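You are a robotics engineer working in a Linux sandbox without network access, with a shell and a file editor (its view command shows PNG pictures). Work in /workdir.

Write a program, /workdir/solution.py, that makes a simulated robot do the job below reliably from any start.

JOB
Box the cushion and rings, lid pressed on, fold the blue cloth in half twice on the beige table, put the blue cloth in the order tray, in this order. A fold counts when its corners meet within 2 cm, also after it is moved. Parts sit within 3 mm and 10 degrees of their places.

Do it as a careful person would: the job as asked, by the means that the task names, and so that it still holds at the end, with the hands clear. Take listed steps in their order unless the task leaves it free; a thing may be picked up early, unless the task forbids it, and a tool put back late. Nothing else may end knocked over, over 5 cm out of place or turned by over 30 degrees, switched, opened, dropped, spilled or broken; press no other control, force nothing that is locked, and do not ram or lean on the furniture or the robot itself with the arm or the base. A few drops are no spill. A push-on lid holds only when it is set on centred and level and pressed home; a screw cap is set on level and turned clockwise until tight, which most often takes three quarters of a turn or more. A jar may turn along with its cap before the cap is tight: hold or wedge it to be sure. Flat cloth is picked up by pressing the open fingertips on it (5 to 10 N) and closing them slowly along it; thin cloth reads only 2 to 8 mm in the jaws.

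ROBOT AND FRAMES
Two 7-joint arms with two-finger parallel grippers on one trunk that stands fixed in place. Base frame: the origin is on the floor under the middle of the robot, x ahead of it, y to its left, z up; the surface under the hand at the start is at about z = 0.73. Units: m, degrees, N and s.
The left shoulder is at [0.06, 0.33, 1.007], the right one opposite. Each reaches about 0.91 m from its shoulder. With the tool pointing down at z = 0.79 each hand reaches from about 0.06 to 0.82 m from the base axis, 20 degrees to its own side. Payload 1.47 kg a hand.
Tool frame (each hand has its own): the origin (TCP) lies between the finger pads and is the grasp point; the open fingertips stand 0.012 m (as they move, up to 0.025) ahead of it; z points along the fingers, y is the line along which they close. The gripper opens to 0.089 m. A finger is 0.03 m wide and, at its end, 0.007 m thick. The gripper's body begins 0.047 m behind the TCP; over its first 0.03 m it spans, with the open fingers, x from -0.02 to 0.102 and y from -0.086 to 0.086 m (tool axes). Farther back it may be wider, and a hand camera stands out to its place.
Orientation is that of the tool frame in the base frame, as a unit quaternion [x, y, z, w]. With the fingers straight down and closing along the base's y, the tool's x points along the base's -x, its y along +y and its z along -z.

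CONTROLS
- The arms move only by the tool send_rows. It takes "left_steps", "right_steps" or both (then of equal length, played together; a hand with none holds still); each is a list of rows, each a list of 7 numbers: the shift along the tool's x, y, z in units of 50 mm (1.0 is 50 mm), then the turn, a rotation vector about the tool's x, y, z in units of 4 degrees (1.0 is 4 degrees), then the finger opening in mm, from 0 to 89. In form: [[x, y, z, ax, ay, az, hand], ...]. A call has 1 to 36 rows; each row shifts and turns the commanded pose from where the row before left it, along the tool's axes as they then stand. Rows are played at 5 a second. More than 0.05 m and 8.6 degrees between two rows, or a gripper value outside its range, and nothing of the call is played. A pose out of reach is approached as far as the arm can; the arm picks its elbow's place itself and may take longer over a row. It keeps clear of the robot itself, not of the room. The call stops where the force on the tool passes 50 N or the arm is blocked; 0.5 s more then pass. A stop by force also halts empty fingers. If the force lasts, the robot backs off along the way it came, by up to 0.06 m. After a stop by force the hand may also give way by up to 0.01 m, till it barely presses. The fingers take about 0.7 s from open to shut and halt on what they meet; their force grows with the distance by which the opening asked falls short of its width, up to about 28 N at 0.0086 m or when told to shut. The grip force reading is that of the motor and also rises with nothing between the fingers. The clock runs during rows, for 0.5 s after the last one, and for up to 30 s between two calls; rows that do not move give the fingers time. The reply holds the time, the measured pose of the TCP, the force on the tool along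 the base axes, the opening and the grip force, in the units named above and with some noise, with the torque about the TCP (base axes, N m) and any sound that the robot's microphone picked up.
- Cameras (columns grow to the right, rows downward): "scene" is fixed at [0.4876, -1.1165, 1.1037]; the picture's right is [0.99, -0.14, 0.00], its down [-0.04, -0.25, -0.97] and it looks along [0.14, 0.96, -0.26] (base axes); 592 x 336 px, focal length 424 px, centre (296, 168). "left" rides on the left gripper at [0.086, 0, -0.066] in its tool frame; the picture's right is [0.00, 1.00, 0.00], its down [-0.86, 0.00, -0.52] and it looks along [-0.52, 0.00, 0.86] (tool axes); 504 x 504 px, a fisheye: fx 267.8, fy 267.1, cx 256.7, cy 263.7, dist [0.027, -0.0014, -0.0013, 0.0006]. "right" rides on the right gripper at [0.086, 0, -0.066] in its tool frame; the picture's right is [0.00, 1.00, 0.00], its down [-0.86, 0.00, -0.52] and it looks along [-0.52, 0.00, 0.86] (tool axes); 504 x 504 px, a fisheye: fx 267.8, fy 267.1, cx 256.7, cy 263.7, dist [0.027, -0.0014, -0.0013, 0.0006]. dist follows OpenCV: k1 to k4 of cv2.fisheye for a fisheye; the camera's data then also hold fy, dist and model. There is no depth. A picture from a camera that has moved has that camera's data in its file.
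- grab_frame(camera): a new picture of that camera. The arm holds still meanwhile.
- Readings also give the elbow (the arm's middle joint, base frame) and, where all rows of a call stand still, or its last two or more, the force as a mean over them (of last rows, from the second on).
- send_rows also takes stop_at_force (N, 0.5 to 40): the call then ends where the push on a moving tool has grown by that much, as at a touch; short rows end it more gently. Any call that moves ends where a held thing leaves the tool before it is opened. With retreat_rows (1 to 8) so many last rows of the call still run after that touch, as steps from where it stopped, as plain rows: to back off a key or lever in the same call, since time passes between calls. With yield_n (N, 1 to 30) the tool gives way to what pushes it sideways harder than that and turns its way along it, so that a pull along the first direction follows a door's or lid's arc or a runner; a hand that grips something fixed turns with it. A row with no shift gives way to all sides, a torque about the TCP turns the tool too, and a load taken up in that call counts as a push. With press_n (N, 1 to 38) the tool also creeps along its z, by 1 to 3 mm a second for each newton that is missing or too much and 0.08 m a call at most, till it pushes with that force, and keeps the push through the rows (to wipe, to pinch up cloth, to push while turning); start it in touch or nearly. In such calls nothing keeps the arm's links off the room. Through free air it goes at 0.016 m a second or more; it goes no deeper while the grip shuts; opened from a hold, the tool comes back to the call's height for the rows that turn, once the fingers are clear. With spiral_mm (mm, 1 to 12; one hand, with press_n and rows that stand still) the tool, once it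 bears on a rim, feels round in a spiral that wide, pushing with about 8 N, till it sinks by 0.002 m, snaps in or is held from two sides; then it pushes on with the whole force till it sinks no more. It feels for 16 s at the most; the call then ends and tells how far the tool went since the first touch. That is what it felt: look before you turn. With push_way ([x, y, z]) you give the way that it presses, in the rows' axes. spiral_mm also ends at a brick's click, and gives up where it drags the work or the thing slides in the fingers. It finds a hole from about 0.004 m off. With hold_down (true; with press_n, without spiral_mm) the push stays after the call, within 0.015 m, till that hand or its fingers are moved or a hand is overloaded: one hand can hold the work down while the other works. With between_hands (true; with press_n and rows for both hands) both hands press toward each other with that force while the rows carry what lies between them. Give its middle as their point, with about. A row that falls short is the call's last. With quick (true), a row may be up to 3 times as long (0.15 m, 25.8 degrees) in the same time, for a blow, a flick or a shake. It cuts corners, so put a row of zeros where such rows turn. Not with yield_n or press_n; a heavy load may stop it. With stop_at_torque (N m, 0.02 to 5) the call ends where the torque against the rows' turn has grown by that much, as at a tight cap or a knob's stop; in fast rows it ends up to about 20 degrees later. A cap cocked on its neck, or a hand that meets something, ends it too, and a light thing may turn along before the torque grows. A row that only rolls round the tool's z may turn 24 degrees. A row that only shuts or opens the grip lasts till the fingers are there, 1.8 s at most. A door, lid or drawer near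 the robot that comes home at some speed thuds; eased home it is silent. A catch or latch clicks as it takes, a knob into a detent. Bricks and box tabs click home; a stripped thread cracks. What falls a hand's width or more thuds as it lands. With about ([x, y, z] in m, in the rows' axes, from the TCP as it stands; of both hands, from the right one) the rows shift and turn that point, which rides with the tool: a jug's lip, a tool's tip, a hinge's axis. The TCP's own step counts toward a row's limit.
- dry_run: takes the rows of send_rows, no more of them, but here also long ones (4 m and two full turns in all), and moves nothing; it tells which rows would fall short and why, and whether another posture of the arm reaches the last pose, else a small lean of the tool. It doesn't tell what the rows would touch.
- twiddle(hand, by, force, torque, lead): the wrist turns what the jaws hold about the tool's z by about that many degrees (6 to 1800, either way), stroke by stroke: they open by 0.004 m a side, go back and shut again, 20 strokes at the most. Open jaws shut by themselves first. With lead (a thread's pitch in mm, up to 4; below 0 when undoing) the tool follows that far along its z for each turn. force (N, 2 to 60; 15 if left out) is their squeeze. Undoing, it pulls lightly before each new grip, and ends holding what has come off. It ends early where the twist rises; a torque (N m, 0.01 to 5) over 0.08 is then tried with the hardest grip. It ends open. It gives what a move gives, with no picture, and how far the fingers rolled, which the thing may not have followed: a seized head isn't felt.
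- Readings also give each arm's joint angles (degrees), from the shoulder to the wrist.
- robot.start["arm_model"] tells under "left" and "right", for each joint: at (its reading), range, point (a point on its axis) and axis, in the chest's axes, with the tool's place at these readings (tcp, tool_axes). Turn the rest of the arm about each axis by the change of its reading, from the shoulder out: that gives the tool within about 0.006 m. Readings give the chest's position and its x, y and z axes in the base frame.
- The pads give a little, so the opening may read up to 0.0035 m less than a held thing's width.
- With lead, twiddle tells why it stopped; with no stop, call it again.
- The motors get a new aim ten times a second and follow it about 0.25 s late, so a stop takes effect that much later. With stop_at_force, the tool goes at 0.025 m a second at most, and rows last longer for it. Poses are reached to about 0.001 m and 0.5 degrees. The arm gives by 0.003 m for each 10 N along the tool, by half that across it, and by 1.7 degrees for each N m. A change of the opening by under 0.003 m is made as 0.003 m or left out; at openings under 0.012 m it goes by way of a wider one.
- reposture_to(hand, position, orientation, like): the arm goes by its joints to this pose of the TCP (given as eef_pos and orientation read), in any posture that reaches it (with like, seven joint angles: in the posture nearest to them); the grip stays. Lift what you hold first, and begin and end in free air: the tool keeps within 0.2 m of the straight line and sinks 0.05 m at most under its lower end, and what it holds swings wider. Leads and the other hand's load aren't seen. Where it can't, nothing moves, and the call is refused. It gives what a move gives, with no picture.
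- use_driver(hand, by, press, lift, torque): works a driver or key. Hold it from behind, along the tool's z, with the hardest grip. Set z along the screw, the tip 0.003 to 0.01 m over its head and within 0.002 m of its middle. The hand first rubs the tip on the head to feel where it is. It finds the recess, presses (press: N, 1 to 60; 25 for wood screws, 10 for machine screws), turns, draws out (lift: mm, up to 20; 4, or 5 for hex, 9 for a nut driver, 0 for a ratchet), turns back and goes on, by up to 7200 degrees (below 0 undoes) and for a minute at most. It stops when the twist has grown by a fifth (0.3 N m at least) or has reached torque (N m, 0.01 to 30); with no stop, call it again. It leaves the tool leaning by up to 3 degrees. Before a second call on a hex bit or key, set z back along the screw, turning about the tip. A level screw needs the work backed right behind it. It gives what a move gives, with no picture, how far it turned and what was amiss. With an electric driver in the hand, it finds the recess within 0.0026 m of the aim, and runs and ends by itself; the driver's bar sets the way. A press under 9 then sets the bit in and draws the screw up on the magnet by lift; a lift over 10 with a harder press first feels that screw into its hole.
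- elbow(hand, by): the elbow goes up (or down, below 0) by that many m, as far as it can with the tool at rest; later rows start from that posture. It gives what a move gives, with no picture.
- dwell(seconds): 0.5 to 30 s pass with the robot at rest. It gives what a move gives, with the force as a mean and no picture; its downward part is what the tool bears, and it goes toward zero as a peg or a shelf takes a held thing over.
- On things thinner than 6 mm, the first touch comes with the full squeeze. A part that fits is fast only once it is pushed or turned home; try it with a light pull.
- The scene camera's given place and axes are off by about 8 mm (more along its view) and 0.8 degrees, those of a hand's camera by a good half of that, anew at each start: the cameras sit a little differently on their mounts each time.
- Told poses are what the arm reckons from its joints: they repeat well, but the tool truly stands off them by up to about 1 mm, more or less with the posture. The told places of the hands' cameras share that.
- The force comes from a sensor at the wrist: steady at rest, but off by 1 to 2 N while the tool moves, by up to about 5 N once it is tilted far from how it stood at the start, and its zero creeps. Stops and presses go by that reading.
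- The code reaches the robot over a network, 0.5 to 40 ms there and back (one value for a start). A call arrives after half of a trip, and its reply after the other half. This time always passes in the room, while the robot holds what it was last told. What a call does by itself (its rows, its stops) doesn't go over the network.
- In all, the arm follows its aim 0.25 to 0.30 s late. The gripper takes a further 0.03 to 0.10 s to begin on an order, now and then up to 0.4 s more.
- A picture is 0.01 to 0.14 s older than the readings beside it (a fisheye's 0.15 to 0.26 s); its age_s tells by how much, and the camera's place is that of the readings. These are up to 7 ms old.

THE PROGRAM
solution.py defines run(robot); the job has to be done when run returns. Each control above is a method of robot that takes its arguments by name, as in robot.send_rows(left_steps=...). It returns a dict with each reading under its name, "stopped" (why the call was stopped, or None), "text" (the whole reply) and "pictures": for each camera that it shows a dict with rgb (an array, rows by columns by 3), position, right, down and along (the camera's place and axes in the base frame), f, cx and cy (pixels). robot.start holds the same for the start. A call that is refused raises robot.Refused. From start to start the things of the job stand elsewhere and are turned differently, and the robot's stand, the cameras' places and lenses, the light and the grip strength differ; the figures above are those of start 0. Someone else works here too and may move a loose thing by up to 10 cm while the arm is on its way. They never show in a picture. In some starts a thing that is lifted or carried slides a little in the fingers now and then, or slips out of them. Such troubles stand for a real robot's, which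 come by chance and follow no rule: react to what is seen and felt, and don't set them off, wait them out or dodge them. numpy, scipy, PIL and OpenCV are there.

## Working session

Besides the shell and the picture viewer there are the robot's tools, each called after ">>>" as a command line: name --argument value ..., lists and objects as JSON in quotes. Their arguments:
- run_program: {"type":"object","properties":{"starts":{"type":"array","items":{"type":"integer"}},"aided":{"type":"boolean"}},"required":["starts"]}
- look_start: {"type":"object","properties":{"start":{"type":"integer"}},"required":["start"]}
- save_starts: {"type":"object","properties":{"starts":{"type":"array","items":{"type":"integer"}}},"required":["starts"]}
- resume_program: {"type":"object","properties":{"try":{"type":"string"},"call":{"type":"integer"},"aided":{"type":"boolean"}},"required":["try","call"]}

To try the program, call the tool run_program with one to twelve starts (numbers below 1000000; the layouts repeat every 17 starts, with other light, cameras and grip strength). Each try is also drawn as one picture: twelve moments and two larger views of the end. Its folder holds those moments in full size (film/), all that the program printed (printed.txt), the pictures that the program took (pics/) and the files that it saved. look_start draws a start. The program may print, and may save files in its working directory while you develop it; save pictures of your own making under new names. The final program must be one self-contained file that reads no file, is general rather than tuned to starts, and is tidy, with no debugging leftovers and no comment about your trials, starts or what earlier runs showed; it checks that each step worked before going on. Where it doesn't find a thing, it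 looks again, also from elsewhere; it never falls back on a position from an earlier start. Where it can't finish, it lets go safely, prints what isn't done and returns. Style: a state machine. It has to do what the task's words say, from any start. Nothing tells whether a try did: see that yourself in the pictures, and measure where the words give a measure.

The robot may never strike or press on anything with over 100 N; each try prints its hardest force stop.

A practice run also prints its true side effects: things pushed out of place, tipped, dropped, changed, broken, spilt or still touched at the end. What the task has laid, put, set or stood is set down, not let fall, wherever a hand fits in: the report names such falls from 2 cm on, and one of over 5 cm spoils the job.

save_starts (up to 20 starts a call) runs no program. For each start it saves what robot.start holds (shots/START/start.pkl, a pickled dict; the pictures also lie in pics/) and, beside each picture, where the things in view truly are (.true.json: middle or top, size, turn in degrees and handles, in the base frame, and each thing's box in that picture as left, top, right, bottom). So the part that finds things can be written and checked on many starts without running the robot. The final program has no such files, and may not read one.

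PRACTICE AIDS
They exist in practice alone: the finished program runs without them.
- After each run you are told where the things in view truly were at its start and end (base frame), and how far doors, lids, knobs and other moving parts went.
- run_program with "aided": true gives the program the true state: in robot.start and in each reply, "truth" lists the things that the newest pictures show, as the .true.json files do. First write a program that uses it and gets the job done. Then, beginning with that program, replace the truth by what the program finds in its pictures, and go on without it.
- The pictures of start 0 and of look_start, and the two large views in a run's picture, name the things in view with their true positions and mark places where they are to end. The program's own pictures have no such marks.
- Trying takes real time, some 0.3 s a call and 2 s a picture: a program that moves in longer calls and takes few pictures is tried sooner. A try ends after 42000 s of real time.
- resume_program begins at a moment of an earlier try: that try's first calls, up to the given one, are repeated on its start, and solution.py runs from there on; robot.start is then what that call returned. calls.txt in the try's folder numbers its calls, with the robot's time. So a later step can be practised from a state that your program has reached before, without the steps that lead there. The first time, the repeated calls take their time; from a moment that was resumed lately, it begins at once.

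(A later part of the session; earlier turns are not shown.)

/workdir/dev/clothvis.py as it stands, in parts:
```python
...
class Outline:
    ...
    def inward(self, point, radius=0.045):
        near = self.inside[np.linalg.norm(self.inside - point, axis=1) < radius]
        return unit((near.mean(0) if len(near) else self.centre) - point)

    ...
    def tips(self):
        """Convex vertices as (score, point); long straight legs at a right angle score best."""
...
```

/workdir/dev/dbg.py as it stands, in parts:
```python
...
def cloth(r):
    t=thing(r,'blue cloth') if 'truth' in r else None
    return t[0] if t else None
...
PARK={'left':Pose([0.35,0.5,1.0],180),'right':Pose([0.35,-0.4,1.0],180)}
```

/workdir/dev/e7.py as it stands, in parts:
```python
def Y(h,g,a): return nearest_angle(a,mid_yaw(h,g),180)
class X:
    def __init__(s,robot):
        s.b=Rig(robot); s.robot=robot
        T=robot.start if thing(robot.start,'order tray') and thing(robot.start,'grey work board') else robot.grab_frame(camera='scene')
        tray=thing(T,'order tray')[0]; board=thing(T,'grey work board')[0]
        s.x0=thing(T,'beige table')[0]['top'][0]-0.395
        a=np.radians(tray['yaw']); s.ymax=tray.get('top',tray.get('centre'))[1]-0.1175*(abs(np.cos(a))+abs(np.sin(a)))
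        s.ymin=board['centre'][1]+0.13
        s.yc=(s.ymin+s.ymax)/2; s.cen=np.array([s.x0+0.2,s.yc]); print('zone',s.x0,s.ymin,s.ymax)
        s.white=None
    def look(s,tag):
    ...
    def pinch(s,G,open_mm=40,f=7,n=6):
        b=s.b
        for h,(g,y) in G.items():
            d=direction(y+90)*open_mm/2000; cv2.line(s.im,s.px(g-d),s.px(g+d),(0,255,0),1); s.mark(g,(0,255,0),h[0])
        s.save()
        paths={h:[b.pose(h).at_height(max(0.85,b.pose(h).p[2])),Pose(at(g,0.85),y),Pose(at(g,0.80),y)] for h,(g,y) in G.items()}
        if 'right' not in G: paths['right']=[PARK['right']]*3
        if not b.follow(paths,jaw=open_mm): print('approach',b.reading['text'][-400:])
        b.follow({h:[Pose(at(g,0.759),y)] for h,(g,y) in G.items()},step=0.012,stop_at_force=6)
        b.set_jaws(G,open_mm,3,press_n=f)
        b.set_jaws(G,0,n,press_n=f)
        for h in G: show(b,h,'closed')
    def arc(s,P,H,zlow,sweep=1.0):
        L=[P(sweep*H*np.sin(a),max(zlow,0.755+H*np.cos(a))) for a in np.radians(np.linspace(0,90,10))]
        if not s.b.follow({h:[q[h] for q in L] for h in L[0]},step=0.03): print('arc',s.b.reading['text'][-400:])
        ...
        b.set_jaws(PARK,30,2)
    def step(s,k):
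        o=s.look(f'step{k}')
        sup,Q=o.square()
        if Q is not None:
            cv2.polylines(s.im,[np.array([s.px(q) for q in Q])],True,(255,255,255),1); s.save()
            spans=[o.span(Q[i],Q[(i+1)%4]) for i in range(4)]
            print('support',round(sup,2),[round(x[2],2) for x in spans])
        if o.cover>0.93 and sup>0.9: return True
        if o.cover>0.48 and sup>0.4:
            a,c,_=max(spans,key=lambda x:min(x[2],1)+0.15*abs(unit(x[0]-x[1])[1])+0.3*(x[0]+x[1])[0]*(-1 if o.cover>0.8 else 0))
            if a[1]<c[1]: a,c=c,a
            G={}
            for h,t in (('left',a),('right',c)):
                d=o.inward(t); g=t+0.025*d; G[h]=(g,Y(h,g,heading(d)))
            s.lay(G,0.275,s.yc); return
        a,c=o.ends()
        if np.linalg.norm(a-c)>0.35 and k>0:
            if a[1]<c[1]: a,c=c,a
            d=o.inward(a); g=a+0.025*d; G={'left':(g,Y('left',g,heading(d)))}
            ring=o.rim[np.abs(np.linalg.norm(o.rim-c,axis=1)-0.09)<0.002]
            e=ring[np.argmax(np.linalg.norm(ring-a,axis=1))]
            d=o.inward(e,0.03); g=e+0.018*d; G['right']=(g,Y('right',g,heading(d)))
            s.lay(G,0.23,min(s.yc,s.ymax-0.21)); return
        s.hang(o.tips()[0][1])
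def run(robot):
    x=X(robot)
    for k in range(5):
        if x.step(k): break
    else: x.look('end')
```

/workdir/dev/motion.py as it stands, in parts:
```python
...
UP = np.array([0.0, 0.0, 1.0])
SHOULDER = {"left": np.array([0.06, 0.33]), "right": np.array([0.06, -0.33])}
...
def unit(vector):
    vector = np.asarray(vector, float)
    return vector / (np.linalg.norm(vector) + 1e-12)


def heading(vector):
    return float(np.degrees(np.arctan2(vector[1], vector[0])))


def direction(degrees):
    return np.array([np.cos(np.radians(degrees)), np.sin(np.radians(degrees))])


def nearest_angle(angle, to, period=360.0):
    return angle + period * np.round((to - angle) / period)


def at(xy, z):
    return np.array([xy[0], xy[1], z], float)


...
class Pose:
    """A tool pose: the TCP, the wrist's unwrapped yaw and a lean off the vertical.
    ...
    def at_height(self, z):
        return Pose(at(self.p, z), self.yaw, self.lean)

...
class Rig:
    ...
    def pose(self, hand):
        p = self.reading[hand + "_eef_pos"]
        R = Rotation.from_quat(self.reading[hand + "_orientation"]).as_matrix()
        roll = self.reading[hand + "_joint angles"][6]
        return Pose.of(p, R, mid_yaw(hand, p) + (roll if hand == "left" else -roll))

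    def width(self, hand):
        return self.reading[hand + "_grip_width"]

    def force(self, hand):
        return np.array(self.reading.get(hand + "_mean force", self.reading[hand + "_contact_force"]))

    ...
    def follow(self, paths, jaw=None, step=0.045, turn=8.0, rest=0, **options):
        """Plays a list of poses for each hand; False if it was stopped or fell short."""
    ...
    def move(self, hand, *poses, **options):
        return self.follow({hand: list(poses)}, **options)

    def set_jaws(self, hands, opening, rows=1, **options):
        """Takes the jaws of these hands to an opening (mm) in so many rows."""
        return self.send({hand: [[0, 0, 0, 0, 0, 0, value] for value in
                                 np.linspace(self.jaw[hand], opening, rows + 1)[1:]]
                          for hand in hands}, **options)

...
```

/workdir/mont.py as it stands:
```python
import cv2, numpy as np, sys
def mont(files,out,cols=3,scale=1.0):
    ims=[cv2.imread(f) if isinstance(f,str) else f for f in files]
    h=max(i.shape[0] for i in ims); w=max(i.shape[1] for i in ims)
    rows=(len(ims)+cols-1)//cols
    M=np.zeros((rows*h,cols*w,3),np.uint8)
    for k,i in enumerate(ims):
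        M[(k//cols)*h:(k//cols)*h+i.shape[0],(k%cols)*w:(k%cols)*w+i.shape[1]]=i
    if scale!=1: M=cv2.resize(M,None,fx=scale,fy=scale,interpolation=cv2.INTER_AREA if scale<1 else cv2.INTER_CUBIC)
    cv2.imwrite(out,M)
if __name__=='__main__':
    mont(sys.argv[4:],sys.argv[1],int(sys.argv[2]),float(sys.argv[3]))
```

>>> run_program --starts '[4,5,6,9]' --aided true

```text
start 4: the program ran to its end; ended at 158 s after 48 calls; force stops 0; side effects: none; picture: runs/008_start4/film.png
truly, at the start (base frame, m): ring box middle [0.303, -0.178, 0.744], turned -107.0 degrees; ring cushion middle [0.372, -0.375, 0.742], turned -14.0 degrees; copper ring middle [0.448, -0.226, 0.75], turned 115.0 degrees; copper ring middle [0.416, -0.264, 0.75], turned -111.0 degrees; copper ring middle [0.483, -0.142, 0.75], turned 137.0 degrees; ring box lid middle [0.623, -0.088, 0.745], turned -115.0 degrees; blue cloth middle [0.454, 0.107, 0.745], its own corners [[0.505, 0.022, 0.731], [0.441, 0.1, 0.731], [0.36, 0.228, 0.731], [0.521, 0.087, 0.731]], 26% lying open; beige table top [0.646, 0.152, 0.73], turned 90.0 degrees; order tray top [0.432, 0.491, 0.734], turned -107.0 degrees; grey work board middle [0.416, -0.198, 0.737], turned -90.0 degrees; order tray middle [0.432, 0.491, 0.744], turned -107.0 degrees
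truly, at the end (base frame, m): ring box middle [0.303, -0.178, 0.744], turned -107.0 degrees; ring cushion middle [0.372, -0.375, 0.742], turned -14.0 degrees; copper ring middle [0.448, -0.226, 0.75], turned 115.0 degrees; copper ring middle [0.416, -0.264, 0.75], turned -111.0 degrees; copper ring middle [0.483, -0.142, 0.75], turned 137.0 degrees; ring box lid middle [0.623, -0.088, 0.745], turned -115.0 degrees; blue cloth middle [0.554, 0.253, 0.747], its own corners [[0.543, 0.201, 0.746], [0.459, 0.179, 0.734], [0.505, 0.251, 0.731], [0.596, 0.212, 0.75]], 21% lying open; beige table top [0.646, 0.152, 0.73], turned 90.0 degrees; order tray top [0.432, 0.491, 0.734], turned -107.0 degrees; order tray middle [0.432, 0.491, 0.744], turned -107.0 degrees; grey work board middle [0.416, -0.198, 0.737], turned -90.0 degrees
zone 0.251 -0.068 0.34428051586942177
step0 t 6.2 5 [[0.505, 0.022, 0.731], [0.441, 0.1, 0.731], [0.36, 0.228, 0.731], [0.521, 0.087, 0.731]] 0.26 0.775 [0.067 0.101 0.151 0.214] cover 0.29
support 0.23 [np.float64(0.38), np.float64(0.75), 0.0, 0.0]
closed left t 17.6 real 25 [0.4543, 0.233, 0.7559] F [-1.4, -0.1, 8.6] w 0.003 27.5 
step1 t 32.9 81 [[0.472, 0.075, 0.732], [0.535, 0.147, 0.731], [0.567, 0.249, 0.731], [0.625, 0.227, 0.732]] 0.28 0.785 [0.216 0.096 0.107 0.062] cover 0.31
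support 0.2 [np.float64(0.38), 0.0, 0.0, np.float64(0.43)]
closed left t 50.0 real 127 [0.6524, 0.2043, 0.7567] F [0.5, 0.5, 7.0] w 0.0068 3.9 
step2 t 66.1 149 [[0.475, 0.072, 0.732], [0.535, 0.147, 0.731], [0.573, 0.247, 0.731], [0.659, 0.221, 0.732]] 0.3 0.782 [0.237 0.096 0.107 0.09 ] cover 0.32
support 0.15 [np.float64(0.45), np.float64(0.18), 0.0, 0.0]
closed left t 81.7 real 215 [0.5688, 0.2387, 0.7583] F [-0.5, 0.4, 7.7] w 0.003 12.3 
step3 t 97.5 307 [[0.504, 0.137, 0.733], [0.591, 0.217, 0.733], [0.573, 0.244, 0.731], [0.586, 0.233, 0.731]] 0.19 0.798 [0.126 0.118 0.033 0.017] cover 0.22
support 0.16 [np.float64(0.35), 0.0, 0.0, np.float64(0.28)]
closed left t 114.0 real 358 [0.5288, 0.1418, 0.7569] F [0.0, -0.8, 7.7] w 0.0065 4.5 
step4 t 130.4 446 [[0.588, 0.224, 0.755], [0.517, 0.196, 0.731], [0.529, 0.209, 0.731], [0.663, 0.191, 0.763]] 0.22 0.783 [0.082 0.08  0.018 0.139] cover 0.25
closed left t 142.3 real 484 [0.667, 0.2167, 0.7593] F [-1.3, 0.1, 8.3] w 0.0072 25.2 
end t 158.2 578 [[0.543, 0.201, 0.746], [0.459, 0.179, 0.734], [0.505, 0.251, 0.731], [0.596, 0.212, 0.75]] 0.21 0.791 [0.054 0.088 0.085 0.101] cover 0.25

start 5: the program ran to its end; ended at 170 s after 47 calls; force stops 0; side effects: none; picture: runs/008_start5/film.png
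truly, at the start (base frame, m): ring box middle [0.472, -0.085, 0.747], turned -116.0 degrees; ring cushion middle [0.619, -0.093, 0.749], turned -25.0 degrees; copper ring middle [0.498, -0.162, 0.75], turned 151.0 degrees; copper ring middle [0.407, -0.055, 0.75], turned 154.0 degrees; copper ring middle [0.343, -0.206, 0.741], turned -109.0 degrees; ring box lid middle [0.588, -0.327, 0.751], turned -54.0 degrees; blue cloth middle [0.486, 0.169, 0.746], its own corners [[0.537, 0.081, 0.731], [0.478, 0.174, 0.731], [0.423, 0.294, 0.731], [0.552, 0.193, 0.731]], 25% lying open; beige table top [0.696, 0.152, 0.73], turned 90.0 degrees; order tray top [0.535, 0.469, 0.734], turned -86.0 degrees; order tray middle [0.535, 0.469, 0.744], turned -86.0 degrees; grey work board middle [0.492, -0.183, 0.737], turned -97.0 degrees
truly, at the end (base frame, m): ring box middle [0.472, -0.085, 0.747], turned -116.0 degrees; ring cushion middle [0.619, -0.093, 0.749], turned -25.0 degrees; copper ring middle [0.498, -0.162, 0.75], turned 151.0 degrees; copper ring middle [0.407, -0.055, 0.75], turned 154.0 degrees; copper ring middle [0.343, -0.206, 0.741], turned -109.0 degrees; ring box lid middle [0.588, -0.327, 0.751], turned -54.0 degrees; blue cloth middle [0.525, 0.178, 0.741], its own corners [[0.56, 0.199, 0.733], [0.376, 0.143, 0.731], [0.579, 0.181, 0.737], [0.683, 0.242, 0.731]], 44% lying open; beige table top [0.696, 0.152, 0.73], turned 90.0 degrees; order tray top [0.535, 0.469, 0.734], turned -86.0 degrees; order tray middle [0.535, 0.469, 0.744], turned -86.0 degrees; grey work board middle [0.492, -0.183, 0.737], turned -97.0 degrees
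zone 0.30099999999999993 -0.05299999999999999 0.34358983842953594
step0 t 6.2 4 [[0.537, 0.081, 0.731], [0.478, 0.174, 0.731], [0.423, 0.294, 0.731], [0.552, 0.193, 0.731]] 0.25 0.782 [0.113 0.11  0.132 0.164] cover 0.26
closed left t 17.4 real 31 [0.5103, 0.0803, 0.7601] F [-0.6, -0.3, 7.1] w 0.005 18.4 
step1 t 34.3 113 [[0.689, 0.236, 0.737], [0.654, 0.2, 0.731], [0.475, 0.162, 0.731], [0.665, 0.281, 0.734]] 0.22 0.798 [0.051 0.051 0.183 0.224] cover 0.23
support 0.2 [np.float64(0.6), np.float64(0.33), 0.0, 0.0]
closed left t 47.1 real 152 [0.6605, 0.2339, 0.7653] F [0.3, 0.4, 7.4] w 0.0108 26.3 
step2 t 63.9 246 [[0.68, 0.24, 0.736], [0.637, 0.205, 0.731], [0.502, 0.118, 0.731], [0.608, 0.289, 0.733]] 0.23 0.793 [0.087 0.056 0.161 0.201] cover 0.25
support 0.24 [np.float64(0.72), np.float64(0.47), 0.0, 0.0]
closed left t 89.5 real 361 [0.5197, 0.1346, 0.7567] F [-0.1, -0.1, 6.9] w 0.0029 9.7 
step3 t 104.9 429 [[0.484, 0.116, 0.738], [0.583, 0.218, 0.747], [0.638, 0.225, 0.751], [0.573, 0.221, 0.75]] 0.26 0.779 [0.138 0.142 0.056 0.065] cover 0.27
support 0.13 [np.float64(0.43), 0.0, 0.0, np.float64(0.18)]
closed left t 121.5 real 485 [0.509, 0.1116, 0.7572] F [-0.1, 1.1, 6.9] w 0.0029 9.9 
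step4 t 137.1 561 [[0.638, 0.236, 0.757], [0.607, 0.223, 0.76], [0.506, 0.25, 0.742], [0.641, 0.121, 0.741]] 0.25 0.789 [0.116 0.034 0.106 0.187] cover 0.28
support 0.19 [np.float64(0.52), np.float64(0.52), 0.0, 0.0]
closed left t 154.0 real 615 [0.6327, 0.1448, 0.7568] F [-0.3, 0.2, 7.0] w 0.0022 6.8 
end t 170.2 672 [[0.56, 0.199, 0.733], [0.376, 0.143, 0.731], [0.579, 0.181, 0.737], [0.683, 0.242, 0.731]] 0.44 0.766 [0.13  0.192 0.207 0.121] cover 0.49

start 6: the program ran to its end; ended at 158 s after 47 calls; force stops 0; side effects: none; picture: runs/008_start6/film.png
truly, at the start (base frame, m): ring box middle [0.279, -0.35, 0.746], turned -136.0 degrees; ring cushion middle [0.51, -0.155, 0.747], turned 5.0 degrees; copper ring middle [0.422, -0.285, 0.75], turned 96.0 degrees; copper ring middle [0.625, -0.27, 0.741], turned 15.0 degrees; copper ring middle [0.642, -0.191, 0.741], turned 125.0 degrees; ring box lid middle [0.486, -0.357, 0.752], turned 169.0 degrees; blue cloth middle [0.421, 0.054, 0.745], its own corners [[0.494, -0.011, 0.731], [0.436, 0.083, 0.731], [0.286, 0.116, 0.739], [0.498, 0.039, 0.731]], 27% lying open; beige table top [0.646, 0.102, 0.73], turned 90.0 degrees; order tray top [0.442, 0.418, 0.734], turned -122.0 degrees; grey work board middle [0.379, -0.242, 0.737], turned -85.0 degrees
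truly, at the end (base frame, m): ring box middle [0.279, -0.35, 0.746], turned -136.0 degrees; ring cushion middle [0.51, -0.155, 0.747], turned 5.0 degrees; copper ring middle [0.422, -0.285, 0.75], turned 96.0 degrees; copper ring middle [0.625, -0.27, 0.741], turned 15.0 degrees; copper ring middle [0.642, -0.191, 0.741], turned 125.0 degrees; ring box lid middle [0.486, -0.357, 0.752], turned 169.0 degrees; blue cloth middle [0.572, 0.186, 0.744], its own corners [[0.532, 0.159, 0.75], [0.555, 0.16, 0.781], [0.485, 0.206, 0.736], [0.468, 0.158, 0.731]], 26% lying open; beige table top [0.646, 0.102, 0.73], turned 90.0 degrees; order tray top [0.442, 0.418, 0.734], turned -122.0 degrees; order tray middle [0.442, 0.418, 0.744], turned -122.0 degrees; grey work board middle [0.379, -0.242, 0.737], turned -85.0 degrees
zone 0.251 -0.11199999999999999 0.2560888351542183
step0 t 6.2 5 [[0.494, -0.011, 0.731], [0.436, 0.083, 0.731], [0.286, 0.116, 0.739], [0.498, 0.039, 0.731]] 0.27 0.786 [0.05  0.11  0.154 0.226] cover 0.31
closed left t 23.6 real 62 [0.4395, -0.0403, 0.7606] F [-0.1, -0.4, 7.0] w 0.0084 10.0 
step1 t 41.0 132 [[0.621, 0.196, 0.747], [0.649, 0.153, 0.731], [0.507, 0.035, 0.731], [0.577, 0.202, 0.731]] 0.25 0.778 [0.047 0.054 0.185 0.181] cover 0.29
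support 0.17 [np.float64(0.5), 0.0, 0.0, np.float64(0.38)]
closed left t 57.8 real 170 [0.5226, 0.059, 0.7563] F [-0.2, 0.5, 6.3] w 0.0024 27.1 
step2 t 73.5 242 [[0.445, 0.073, 0.731], [0.519, 0.105, 0.733], [0.585, 0.143, 0.745], [0.558, 0.138, 0.732]] 0.28 0.785 [0.13  0.081 0.077 0.03 ] cover 0.35
support 0.22 [np.float64(0.4), np.float64(0.45), 0.0, 0.0]
closed left t 85.7 real 275 [0.46, 0.0961, 0.7564] F [0.5, 0.2, 5.6] w 0.0028 28.2 
step3 t 101.5 351 [[0.591, 0.152, 0.756], [0.484, 0.097, 0.735], [0.407, 0.108, 0.732], [0.581, 0.14, 0.737]] 0.31 0.77 [0.025 0.122 0.078 0.177] cover 0.33
support 0.17 [np.float64(0.5), 0.0, 0.0, np.float64(0.4)]
closed left t 113.7 real 382 [0.4326, 0.0944, 0.7571] F [-0.1, 1.7, 8.2] w 0.0032 27.4 
step4 t 129.5 458 [[0.479, 0.097, 0.737], [0.504, 0.077, 0.734], [0.588, 0.18, 0.759], [0.542, 0.158, 0.76]] 0.23 0.785 [0.091 0.032 0.135 0.051] cover 0.27
support 0.19 [np.float64(0.47), 0.0, 0.0, np.float64(0.4)]
closed left t 141.9 real 494 [0.5879, 0.0675, 0.7569] F [1.1, 0.2, 6.6] w 0.0041 27.6 
end t 157.8 586 [[0.532, 0.159, 0.75], [0.555, 0.16, 0.781], [0.485, 0.206, 0.736], [0.468, 0.158, 0.731]] 0.26 0.781 [0.067 0.039 0.095 0.051] cover 0.28

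start 9: the program ran to its end; ended at 164 s after 47 calls; force stops 0; side effects: none; picture: runs/008_start9/film.png
truly, at the start (base frame, m): ring box middle [0.37, -0.125, 0.743], turned -34.0 degrees; ring cushion middle [0.507, -0.208, 0.749], turned 31.0 degrees; copper ring middle [0.39, -0.277, 0.75], turned -79.0 degrees; copper ring middle [0.272, -0.443, 0.741], turned 156.0 degrees; copper ring middle [0.25, -0.158, 0.741], turned 149.0 degrees; ring box lid middle [0.414, -0.421, 0.752], turned 138.0 degrees; blue cloth middle [0.407, 0.118, 0.747], its own corners [[0.449, 0.022, 0.731], [0.418, 0.127, 0.731], [0.361, 0.23, 0.731], [0.488, 0.106, 0.731]], 26% lying open; beige table top [0.596, 0.052, 0.73], turned 90.0 degrees; order tray top [0.37, 0.396, 0.734], turned -93.0 degrees; order tray middle [0.37, 0.396, 0.744], turned -93.0 degrees; grey work board middle [0.383, -0.283, 0.737], turned -96.0 degrees
truly, at the end (base frame, m): ring box middle [0.37, -0.125, 0.743], turned -34.0 degrees; ring cushion middle [0.507, -0.208, 0.749], turned 31.0 degrees; copper ring middle [0.39, -0.277, 0.75], turned -79.0 degrees; copper ring middle [0.272, -0.443, 0.741], turned 156.0 degrees; copper ring middle [0.25, -0.158, 0.741], turned 149.0 degrees; ring box lid middle [0.414, -0.421, 0.752], turned 138.0 degrees; blue cloth middle [0.53, 0.149, 0.745], its own corners [[0.439, 0.038, 0.731], [0.457, 0.144, 0.756], [0.518, 0.145, 0.756], [0.491, 0.13, 0.757]], 25% lying open; beige table top [0.596, 0.052, 0.73], turned 90.0 degrees; order tray top [0.37, 0.396, 0.734], turned -93.0 degrees; order tray middle [0.37, 0.396, 0.744], turned -93.0 degrees; grey work board middle [0.383, -0.283, 0.737], turned -96.0 degrees
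zone 0.20099999999999996 -0.15299999999999997 0.2725115548077917
step0 t 6.4 5 [[0.449, 0.022, 0.731], [0.418, 0.127, 0.731], [0.361, 0.23, 0.731], [0.488, 0.106, 0.731]] 0.26 0.778 [0.093 0.109 0.118 0.177] cover 0.28
support 0.14 [np.float64(0.48), np.float64(0.25), 0.0, 0.0]
closed left t 24.0 real 64 [0.429, 0.0311, 0.7584] F [-0.9, 0.6, 7.4] w 0.0067 7.0 
step1 t 39.4 120 [[0.586, 0.149, 0.743], [0.574, 0.165, 0.731], [0.419, 0.131, 0.732], [0.54, 0.219, 0.761]] 0.2 0.795 [0.086 0.023 0.159 0.152] cover 0.22
closed left t 56.3 real 181 [0.5311, 0.2592, 0.7567] F [-1.9, -0.2, 8.3] w 0.0083 12.2 
step2 t 73.1 261 [[0.6, 0.133, 0.731], [0.38, -0.022, 0.735], [0.497, 0.071, 0.733], [0.577, 0.14, 0.762]] 0.29 0.772 [0.039 0.269 0.149 0.11 ] cover 0.31
closed left t 84.2 real 292 [0.5568, 0.1678, 0.7564] F [-0.1, -0.1, 6.4] w 0.0032 27.7 
step3 t 100.5 383 [[0.599, 0.16, 0.731], [0.396, 0.004, 0.735], [0.507, 0.059, 0.732], [0.564, 0.149, 0.76]] 0.26 0.777 [0.047 0.256 0.124 0.11 ] cover 0.28
support 0.18 [np.float64(0.52), 0.0, 0.0, np.float64(0.25)]
closed left t 116.8 real 448 [0.6146, 0.123, 0.7561] F [-0.8, -0.3, 6.9] w 0.0051 4.0 
step4 t 132.8 520 [[0.569, 0.187, 0.731], [0.492, 0.061, 0.731], [0.296, 0.016, 0.731], [0.495, 0.105, 0.733]] 0.33 0.767 [0.11  0.148 0.201 0.218] cover 0.34
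support 0.22 [np.float64(0.8), np.float64(0.12), 0.0, np.float64(0.22)]
closed left t 148.5 real 577 [0.327, 0.0132, 0.7562] F [-1.0, 1.0, 8.3] w 0.0061 4.1 
end t 163.6 652 [[0.439, 0.038, 0.731], [0.457, 0.144, 0.756], [0.518, 0.145, 0.756], [0.491, 0.13, 0.757]] 0.25 0.776 [0.109 0.11  0.061 0.031] cover 0.28
```

```bash
cd /workdir; cat > tops.py <<'E'
import sys,glob,cv2,numpy as np
from mont import mont
runs=sorted(glob.glob(f'runs/{sys.argv[1]}*')); sc=float(sys.argv[2]) if len(sys.argv)>2 else 0.65
L=[sorted(glob.glob(r+'/top*.png')) for r in runs]; n=max(map(len,L)); F=[]
for r,l in zip(runs,L):
    l=[cv2.imread(f) for f in l]
    if l: cv2.putText(l[0],r.split('_')[-1],(5,45),0,0.8,(0,255,0),2)
    F+=l+[np.zeros((10,10,3),np.uint8)]*(n-len(l))
mont(F,'v/a.png',n,sc)
E
python3 tops.py 008
```

```text
(no output)
```

View /workdir/v/a.png

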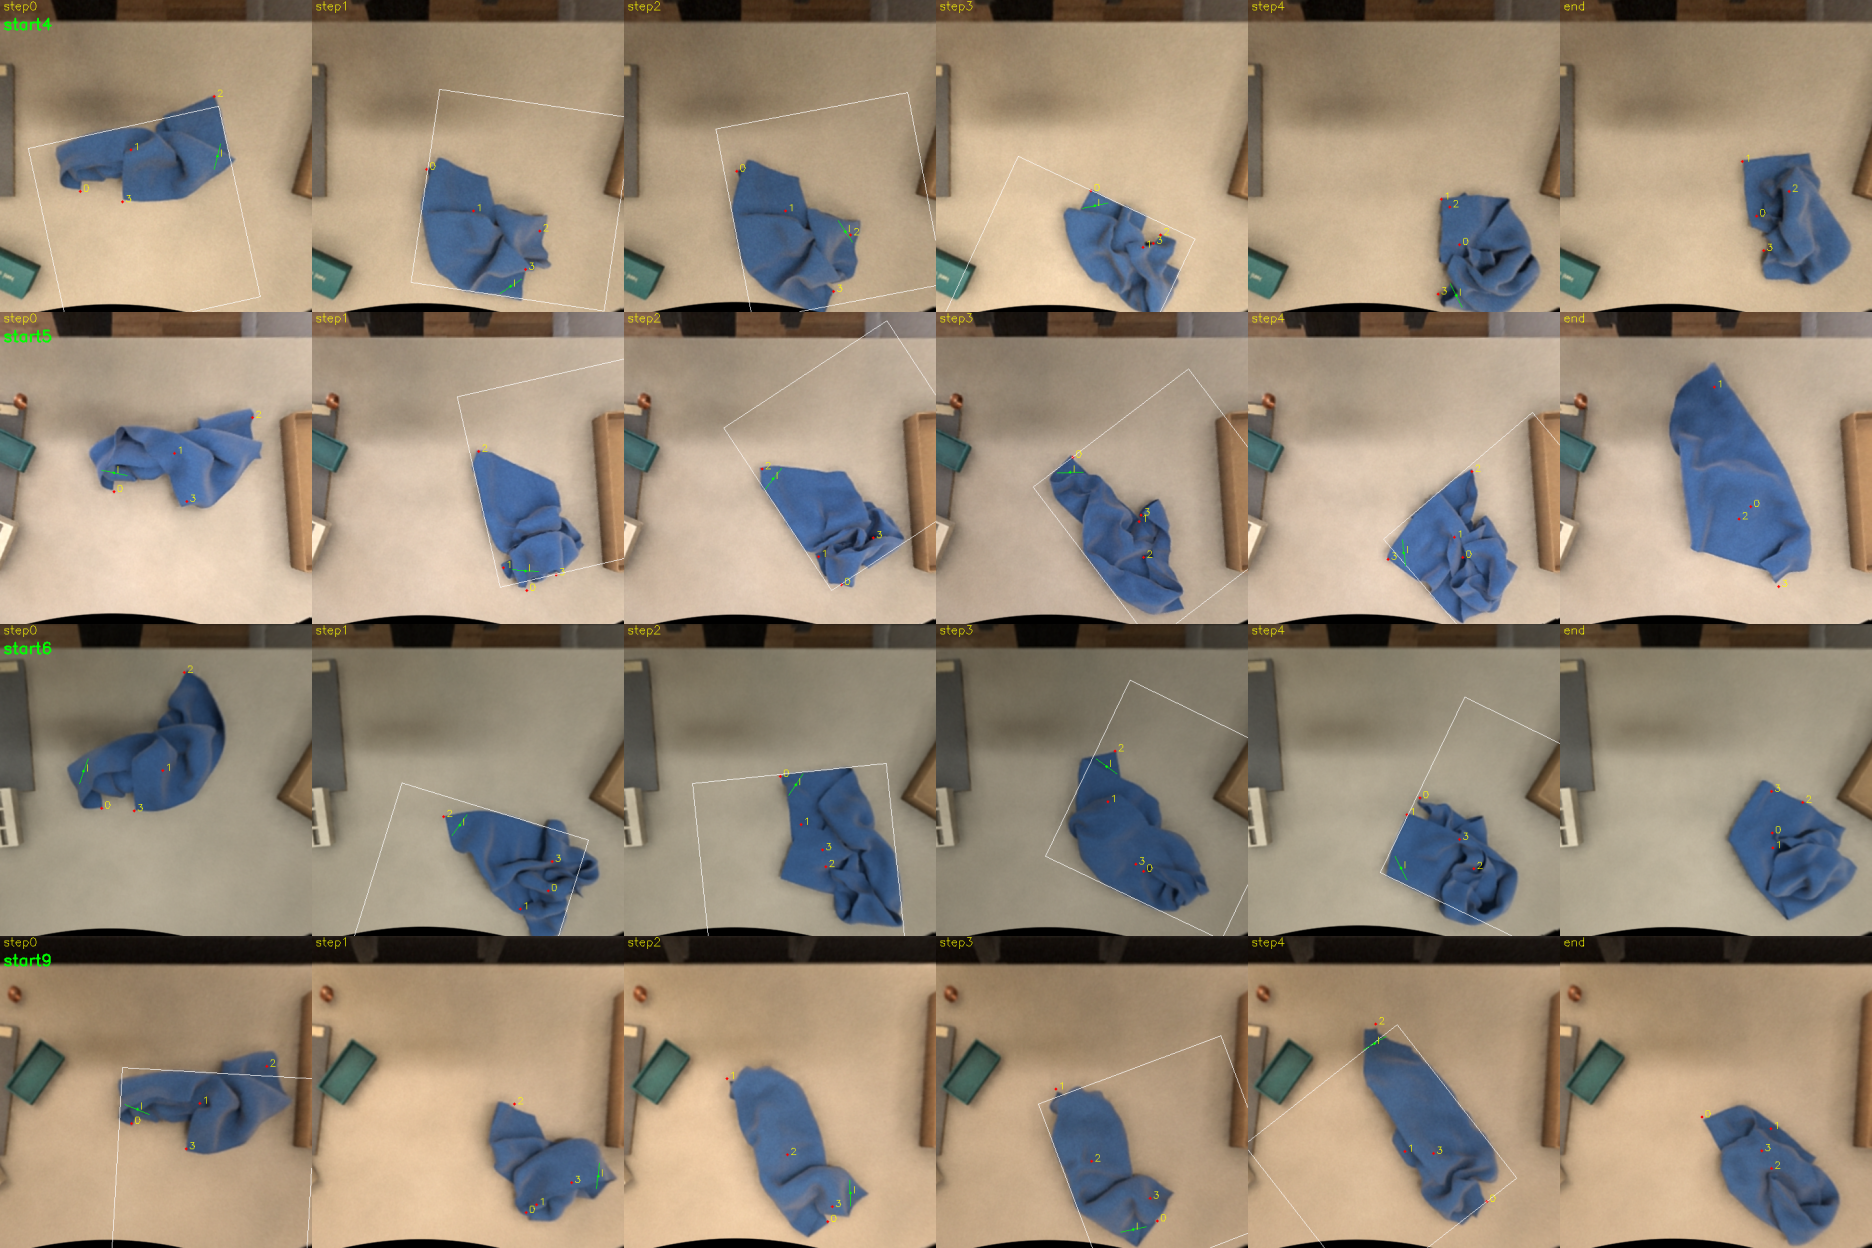

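```bash
cd /workdir
python3 - <<'E'
s=open('dev/e7.py').read()
a=s.index('    def arc('); b=s.index('    def step(')
s=s[:a]+'''    def slope(s,P,H,zlow,run):
        zt=0.755+H
        L=[P(0.07,zt-0.025),P(run-0.015,zlow),P(run,zlow)]
        if not s.b.follow({h:[q[h] for q in L] for h in L[0]},step=0.028): print('slope',s.b.reading['text'][-400:])
    def hang(s,tip):
        b=s.b; d=s.o.inward(tip); g=tip+0.025*d
        s.pinch({'left':(g,Y('left',g,heading(d)))})
        z=np.array([max(s.x0+0.06,0.30),s.yc+0.10]); a=z+0.46*direction(-32); e=unit(z-a); y=b.pose('left').yaw
        def P(d,zz): return {'left':Pose(at(a+d*e,zz),y,reach_lean('left',a+d*e,zz))}
        if not b.move('left',b.pose('left').at_height(0.9),P(0.15,1.17)['left'],P(0,1.165)['left'],rest=3): print('hang',b.reading['text'][-400:])
        print('hang',cloth(s.robot.grab_frame(camera='scene'))['own_corners'])
        s.slope(P,0.385,0.765,0.46)
        b.set_jaws(['left'],30,1); s.tail=a; s.head=z
    def lay(s,G,H,yc):
        b=s.b; s.pinch(G); gl,gr=G['left'][0],G['right'][0]; s.tail=None
        w=np.linalg.norm(gl-gr)/2+0.002
        rot=nearest_angle(90-heading(gl-gr),0); yl=b.pose('left').yaw+rot; yr=b.pose('right').yaw+rot
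        run=H+0.08; xs=max(s.x0+0.05,0.30)+run
        def Q(h,xy,z,y): return Pose(at(xy,z),y,reach_lean(h,xy,z))
        def P(d,z): return {'left':Q('left',[xs-d,yc+w],z,yl),'right':Q('right',[xs-d,yc-w],z,yr)}
        L=[{h:b.pose(h).at_height(0.85) for h in PARK}]
        for k in np.linspace(0,1,5)[1:]:
            m=(gl+gr)/2*(1-k)+k*np.array([xs-0.08,yc]); e=direction(heading(gl-gr)+k*rot)*w; z=0.85+k*(0.80+H-0.85)
            L.append({'left':Q('left',m+e,z,yl-(1-k)*rot),'right':Q('right',m-e,z,yr-(1-k)*rot)})
        L.append(P(0,0.77+H))
        if not b.follow({h:[q[h] for q in L] for h in PARK},rest=3): print('lift',b.reading['text'][-400:])
        print('hang',cloth(s.robot.grab_frame(camera='scene'))['own_corners'],b.force('left'),b.force('right'),b.width('left'),b.width('right'))
        s.slope(P,H,0.762,run)
        b.set_jaws(PARK,30,1)
'''+s[b:]
s=s.replace("s.white=None","s.white=None; s.tail=None")
s=s.replace("f=7,n=6","f=6,n=3").replace("open_mm,3,press","open_mm,2,press")
s=s.replace("        s.hang(o.tips()[0][1])","""        if s.tail is not None: s.hang(o.rim[np.argmax(np.linalg.norm(o.rim-s.head,axis=1))])
        else: s.hang(min(o.vertices,key=lambda v:np.linalg.norm(v-SHOULDER['left'])))""")
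s=s.replace("[round(x[2],2) for","[round(float(x[2]),2) for").replace("range(5)","range(4)")
s=s.replace("def run(robot):","def run(robot):\n    import sys; sys.stdout=open('log.txt','w',1)")
s='''def reach_lean(hand,xy,z):
    out=np.asarray(xy)[:2]-SHOULDER[hand]; r=np.linalg.norm(out)
    for a in np.radians(np.arange(0,61,2.0)):
        if np.hypot(r-0.076*np.cos(a)-0.25*np.sin(a),z+0.25*np.cos(a)-0.076*np.sin(a)-1.007)<0.615: break
    return a*np.cross(-UP,at(unit(out),0))
'''+s
open('dev/e7.py','w').write(s)
E
python3 - <<'E'
exec(open('/workdir/dev/motion.py').read())
import pickle
m=pickle.load(open('/workdir/shots/0/start.pkl','rb'))['arm_model']['left']
P=np.array(m['point']);print(np.linalg.norm(P[3]-P[1]),np.linalg.norm(P[5]-P[3]),np.array(m['tcp'])-P[5])
E
cat dev/motion.py dev/camera.py dev/clothvis.py dev/dbg.py dev/e7.py > solution.py
```

```text
0.2976684229138187 0.35112278479187303 [ 0.0651 -0.0394 -0.2468]
```

>>> run_program --starts '[4,5,6,9,8,16]' --aided true

```text
start 4: the program ran to its end; ended at 119 s after 42 calls; force stops 0; side effects: none; picture: runs/009_start4/film.png
truly, at the start (base frame, m): ring box middle [0.303, -0.178, 0.744], turned -107.0 degrees; ring cushion middle [0.372, -0.375, 0.742], turned -14.0 degrees; copper ring middle [0.448, -0.226, 0.75], turned 115.0 degrees; copper ring middle [0.416, -0.264, 0.75], turned -111.0 degrees; copper ring middle [0.483, -0.142, 0.75], turned 137.0 degrees; ring box lid middle [0.623, -0.088, 0.745], turned -115.0 degrees; blue cloth middle [0.454, 0.107, 0.745], its own corners [[0.505, 0.022, 0.731], [0.441, 0.1, 0.731], [0.36, 0.228, 0.731], [0.521, 0.087, 0.731]], 26% lying open; beige table top [0.646, 0.152, 0.73], turned 90.0 degrees; order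 tray top [0.432, 0.491, 0.734], turned -107.0 degrees; grey work board middle [0.416, -0.198, 0.737], turned -90.0 degrees; order tray middle [0.432, 0.491, 0.744], turned -107.0 degrees
truly, at the end (base frame, m): ring box middle [0.303, -0.178, 0.744], turned -107.0 degrees; ring cushion middle [0.372, -0.375, 0.742], turned -14.0 degrees; copper ring middle [0.448, -0.226, 0.75], turned 115.0 degrees; copper ring middle [0.416, -0.264, 0.75], turned -111.0 degrees; copper ring middle [0.483, -0.142, 0.75], turned 137.0 degrees; ring box lid middle [0.623, -0.088, 0.745], turned -115.0 degrees; blue cloth middle [0.448, 0.144, 0.736], its own corners [[0.635, 0.077, 0.731], [0.478, 0.07, 0.741], [0.299, 0.277, 0.731], [0.516, 0.096, 0.732]], 47% lying open; beige table top [0.646, 0.152, 0.73], turned 90.0 degrees; order tray top [0.432, 0.491, 0.734], turned -107.0 degrees; order tray middle [0.432, 0.491, 0.744], turned -107.0 degrees; grey work board middle [0.416, -0.198, 0.737], turned -90.0 degrees

start 5: the program ran to its end; ended at 116 s after 42 calls; force stops 0; side effects: none; picture: runs/009_start5/film.png
truly, at the start (base frame, m): ring box middle [0.472, -0.085, 0.747], turned -116.0 degrees; ring cushion middle [0.619, -0.093, 0.749], turned -25.0 degrees; copper ring middle [0.498, -0.162, 0.75], turned 151.0 degrees; copper ring middle [0.407, -0.055, 0.75], turned 154.0 degrees; copper ring middle [0.343, -0.206, 0.741], turned -109.0 degrees; ring box lid middle [0.588, -0.327, 0.751], turned -54.0 degrees; blue cloth middle [0.486, 0.169, 0.746], its own corners [[0.537, 0.081, 0.731], [0.478, 0.174, 0.731], [0.423, 0.294, 0.731], [0.552, 0.193, 0.731]], 25% lying open; beige table top [0.696, 0.152, 0.73], turned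 90.0 degrees; order tray top [0.535, 0.469, 0.734], turned -86.0 degrees; order tray middle [0.535, 0.469, 0.744], turned -86.0 degrees; grey work board middle [0.492, -0.183, 0.737], turned -97.0 degrees
truly, at the end (base frame, m): ring box middle [0.472, -0.085, 0.747], turned -116.0 degrees; ring cushion middle [0.619, -0.093, 0.749], turned -25.0 degrees; copper ring middle [0.498, -0.162, 0.75], turned 151.0 degrees; copper ring middle [0.175, -0.001, 0.05], turned -10.0 degrees; copper ring middle [0.343, -0.206, 0.741], turned -109.0 degrees; ring box lid middle [0.588, -0.327, 0.751], turned -54.0 degrees; blue cloth middle [0.362, 0.091, 0.738], its own corners [[0.361, -0.049, 0.731], [0.409, 0.075, 0.731], [0.353, 0.301, 0.732], [0.43, 0.028, 0.737]], 33% lying open; beige table top [0.696, 0.152, 0.73], turned 90.0 degrees; order tray top [0.535, 0.469, 0.734], turned -86.0 degrees; order tray middle [0.535, 0.469, 0.744], turned -86.0 degrees; grey work board middle [0.492, -0.183, 0.737], turned -97.0 degrees

start 6: the program ran to its end; ended at 121 s after 42 calls; force stops 0; side effects: none; picture: runs/009_start6/film.png
truly, at the start (base frame, m): ring box middle [0.279, -0.35, 0.746], turned -136.0 degrees; ring cushion middle [0.51, -0.155, 0.747], turned 5.0 degrees; copper ring middle [0.422, -0.285, 0.75], turned 96.0 degrees; copper ring middle [0.625, -0.27, 0.741], turned 15.0 degrees; copper ring middle [0.642, -0.191, 0.741], turned 125.0 degrees; ring box lid middle [0.486, -0.357, 0.752], turned 169.0 degrees; blue cloth middle [0.421, 0.054, 0.745], its own corners [[0.494, -0.011, 0.731], [0.436, 0.083, 0.731], [0.286, 0.116, 0.739], [0.498, 0.039, 0.731]], 27% lying open; beige table top [0.646, 0.102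, 0.73], turned 90.0 degrees; order tray top [0.442, 0.418, 0.734], turned -122.0 degrees; grey work board middle [0.379, -0.242, 0.737], turned -85.0 degrees
truly, at the end (base frame, m): ring box middle [0.279, -0.35, 0.746], turned -136.0 degrees; ring cushion middle [0.51, -0.155, 0.747], turned 5.0 degrees; copper ring middle [0.422, -0.285, 0.75], turned 96.0 degrees; copper ring middle [0.625, -0.27, 0.741], turned 15.0 degrees; copper ring middle [0.642, -0.191, 0.741], turned 125.0 degrees; ring box lid middle [0.486, -0.357, 0.752], turned 169.0 degrees; blue cloth middle [0.383, 0.112, 0.733], its own corners [[0.33, -0.06, 0.739], [0.333, 0.243, 0.734], [0.498, 0.273, 0.733], [0.544, -0.014, 0.731]], 75% lying open; beige table top [0.646, 0.102, 0.73], turned 90.0 degrees; order tray top [0.442, 0.418, 0.734], turned -122.0 degrees; order tray middle [0.442, 0.418, 0.744], turned -122.0 degrees; grey work board middle [0.379, -0.242, 0.737], turned -85.0 degrees

start 9: the program ran to its end; ended at 123 s after 42 calls; force stops 0; side effects: none; picture: runs/009_start9/film.png
truly, at the start (base frame, m): ring box middle [0.37, -0.125, 0.743], turned -34.0 degrees; ring cushion middle [0.507, -0.208, 0.749], turned 31.0 degrees; copper ring middle [0.39, -0.277, 0.75], turned -79.0 degrees; copper ring middle [0.272, -0.443, 0.741], turned 156.0 degrees; copper ring middle [0.25, -0.158, 0.741], turned 149.0 degrees; ring box lid middle [0.414, -0.421, 0.752], turned 138.0 degrees; blue cloth middle [0.407, 0.118, 0.747], its own corners [[0.449, 0.022, 0.731], [0.418, 0.127, 0.731], [0.361, 0.23, 0.731], [0.488, 0.106, 0.731]], 26% lying open; beige table top [0.596, 0.052, 0.73], turned 90.0 degrees; order tray top [0.37,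 0.396, 0.734], turned -93.0 degrees; order tray middle [0.37, 0.396, 0.744], turned -93.0 degrees; grey work board middle [0.383, -0.283, 0.737], turned -96.0 degrees
truly, at the end (base frame, m): ring box middle [0.321, -0.143, 0.745], turned -55.0 degrees; ring cushion middle [0.507, -0.208, 0.749], turned 31.0 degrees; copper ring middle [0.39, -0.277, 0.75], turned -79.0 degrees; copper ring middle [0.272, -0.443, 0.741], turned 156.0 degrees; copper ring middle [0.25, -0.158, 0.741], turned 149.0 degrees; ring box lid middle [0.414, -0.421, 0.752], turned 138.0 degrees; blue cloth middle [0.387, 0.044, 0.734], its own corners [[0.486, -0.144, 0.733], [0.565, 0.153, 0.736], [0.313, 0.216, 0.731], [0.34, -0.055, 0.732]], 78% lying open; beige table top [0.596, 0.052, 0.73], turned 90.0 degrees; order tray top [0.37, 0.396, 0.734], turned -93.0 degrees; order tray middle [0.37, 0.396, 0.744], turned -93.0 degrees; grey work board middle [0.383, -0.283, 0.737], turned -96.0 degrees

start 8: the program ran to its end; ended at 117 s after 42 calls; force stops 0; side effects: none; picture: runs/009_start8/film.png
truly, at the start (base frame, m): ring box middle [0.622, -0.084, 0.744], turned 16.0 degrees; ring cushion middle [0.443, -0.346, 0.742], turned 151.0 degrees; copper ring middle [0.515, -0.189, 0.75], turned 81.0 degrees; copper ring middle [0.401, -0.079, 0.75], turned -85.0 degrees; copper ring middle [0.511, -0.086, 0.75], turned 179.0 degrees; ring box lid middle [0.64, -0.166, 0.751], turned 18.0 degrees; blue cloth middle [0.474, 0.145, 0.747], its own corners [[0.54, 0.068, 0.732], [0.479, 0.16, 0.731], [0.395, 0.243, 0.731], [0.532, 0.136, 0.731]], 26% lying open; beige table top [0.696, 0.152, 0.73], turned 90.0 degrees; order tray top [0.529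, 0.445, 0.734], turned -113.0 degrees; grey work board middle [0.503, -0.155, 0.737], turned -86.0 degrees; order tray middle [0.529, 0.445, 0.744], turned -113.0 degrees
truly, at the end (base frame, m): ring box middle [0.622, -0.084, 0.744], turned 16.0 degrees; ring cushion middle [0.443, -0.346, 0.742], turned 151.0 degrees; copper ring middle [0.515, -0.189, 0.75], turned 81.0 degrees; copper ring middle [0.378, -0.1, 0.734], turned -34.0 degrees; copper ring middle [0.498, -0.087, 0.75], turned 176.0 degrees; ring box lid middle [0.64, -0.166, 0.751], turned 18.0 degrees; blue cloth middle [0.477, 0.169, 0.738], its own corners [[0.344, 0.176, 0.74], [0.511, 0.088, 0.735], [0.647, 0.055, 0.731], [0.502, 0.166, 0.731]], 37% lying open; beige table top [0.696, 0.152, 0.73], turned 90.0 degrees; order tray top [0.529, 0.445, 0.734], turned -113.0 degrees; grey work board middle [0.503, -0.155, 0.737], turned -86.0 degrees; order tray middle [0.529, 0.445, 0.744], turned -113.0 degrees

start 16: the program ran to its end; ended at 115 s after 42 calls; force stops 0; side effects: none; picture: runs/009_start16/film.png
truly, at the start (base frame, m): ring box middle [0.319, -0.091, 0.747], turned -8.0 degrees; ring cushion middle [0.502, -0.052, 0.75], turned 45.0 degrees; copper ring middle [0.368, -0.207, 0.75], turned -85.0 degrees; copper ring middle [0.33, -0.26, 0.75], turned 154.0 degrees; copper ring middle [0.324, -0.336, 0.741], turned -120.0 degrees; ring box lid middle [0.624, -0.234, 0.745], turned 150.0 degrees; blue cloth middle [0.414, 0.175, 0.746], its own corners [[0.485, 0.106, 0.731], [0.417, 0.185, 0.731], [0.295, 0.23, 0.731], [0.475, 0.168, 0.731]], 25% lying open; beige table top [0.646, 0.152, 0.73], turned 90.0 degrees; order tray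 top [0.443, 0.501, 0.734], turned -86.0 degrees; grey work board middle [0.406, -0.177, 0.737], turned -85.0 degrees; order tray middle [0.443, 0.501, 0.744], turned -86.0 degrees
truly, at the end (base frame, m): ring box middle [0.319, -0.091, 0.747], turned -8.0 degrees; ring cushion middle [0.502, -0.052, 0.75], turned 45.0 degrees; copper ring middle [0.368, -0.207, 0.75], turned -85.0 degrees; copper ring middle [0.33, -0.26, 0.75], turned 154.0 degrees; copper ring middle [0.324, -0.336, 0.741], turned -120.0 degrees; ring box lid middle [0.624, -0.234, 0.745], turned 150.0 degrees; blue cloth middle [0.507, 0.14, 0.736], its own corners [[0.633, -0.001, 0.731], [0.523, 0.137, 0.731], [0.311, 0.259, 0.737], [0.603, 0.148, 0.734]], 50% lying open; beige table top [0.646, 0.152, 0.73], turned 90.0 degrees; order tray top [0.443, 0.501, 0.734], turned -86.0 degrees; order tray middle [0.443, 0.501, 0.744], turned -86.0 degrees; grey work board middle [0.406, -0.177, 0.737], turned -85.0 degrees
```

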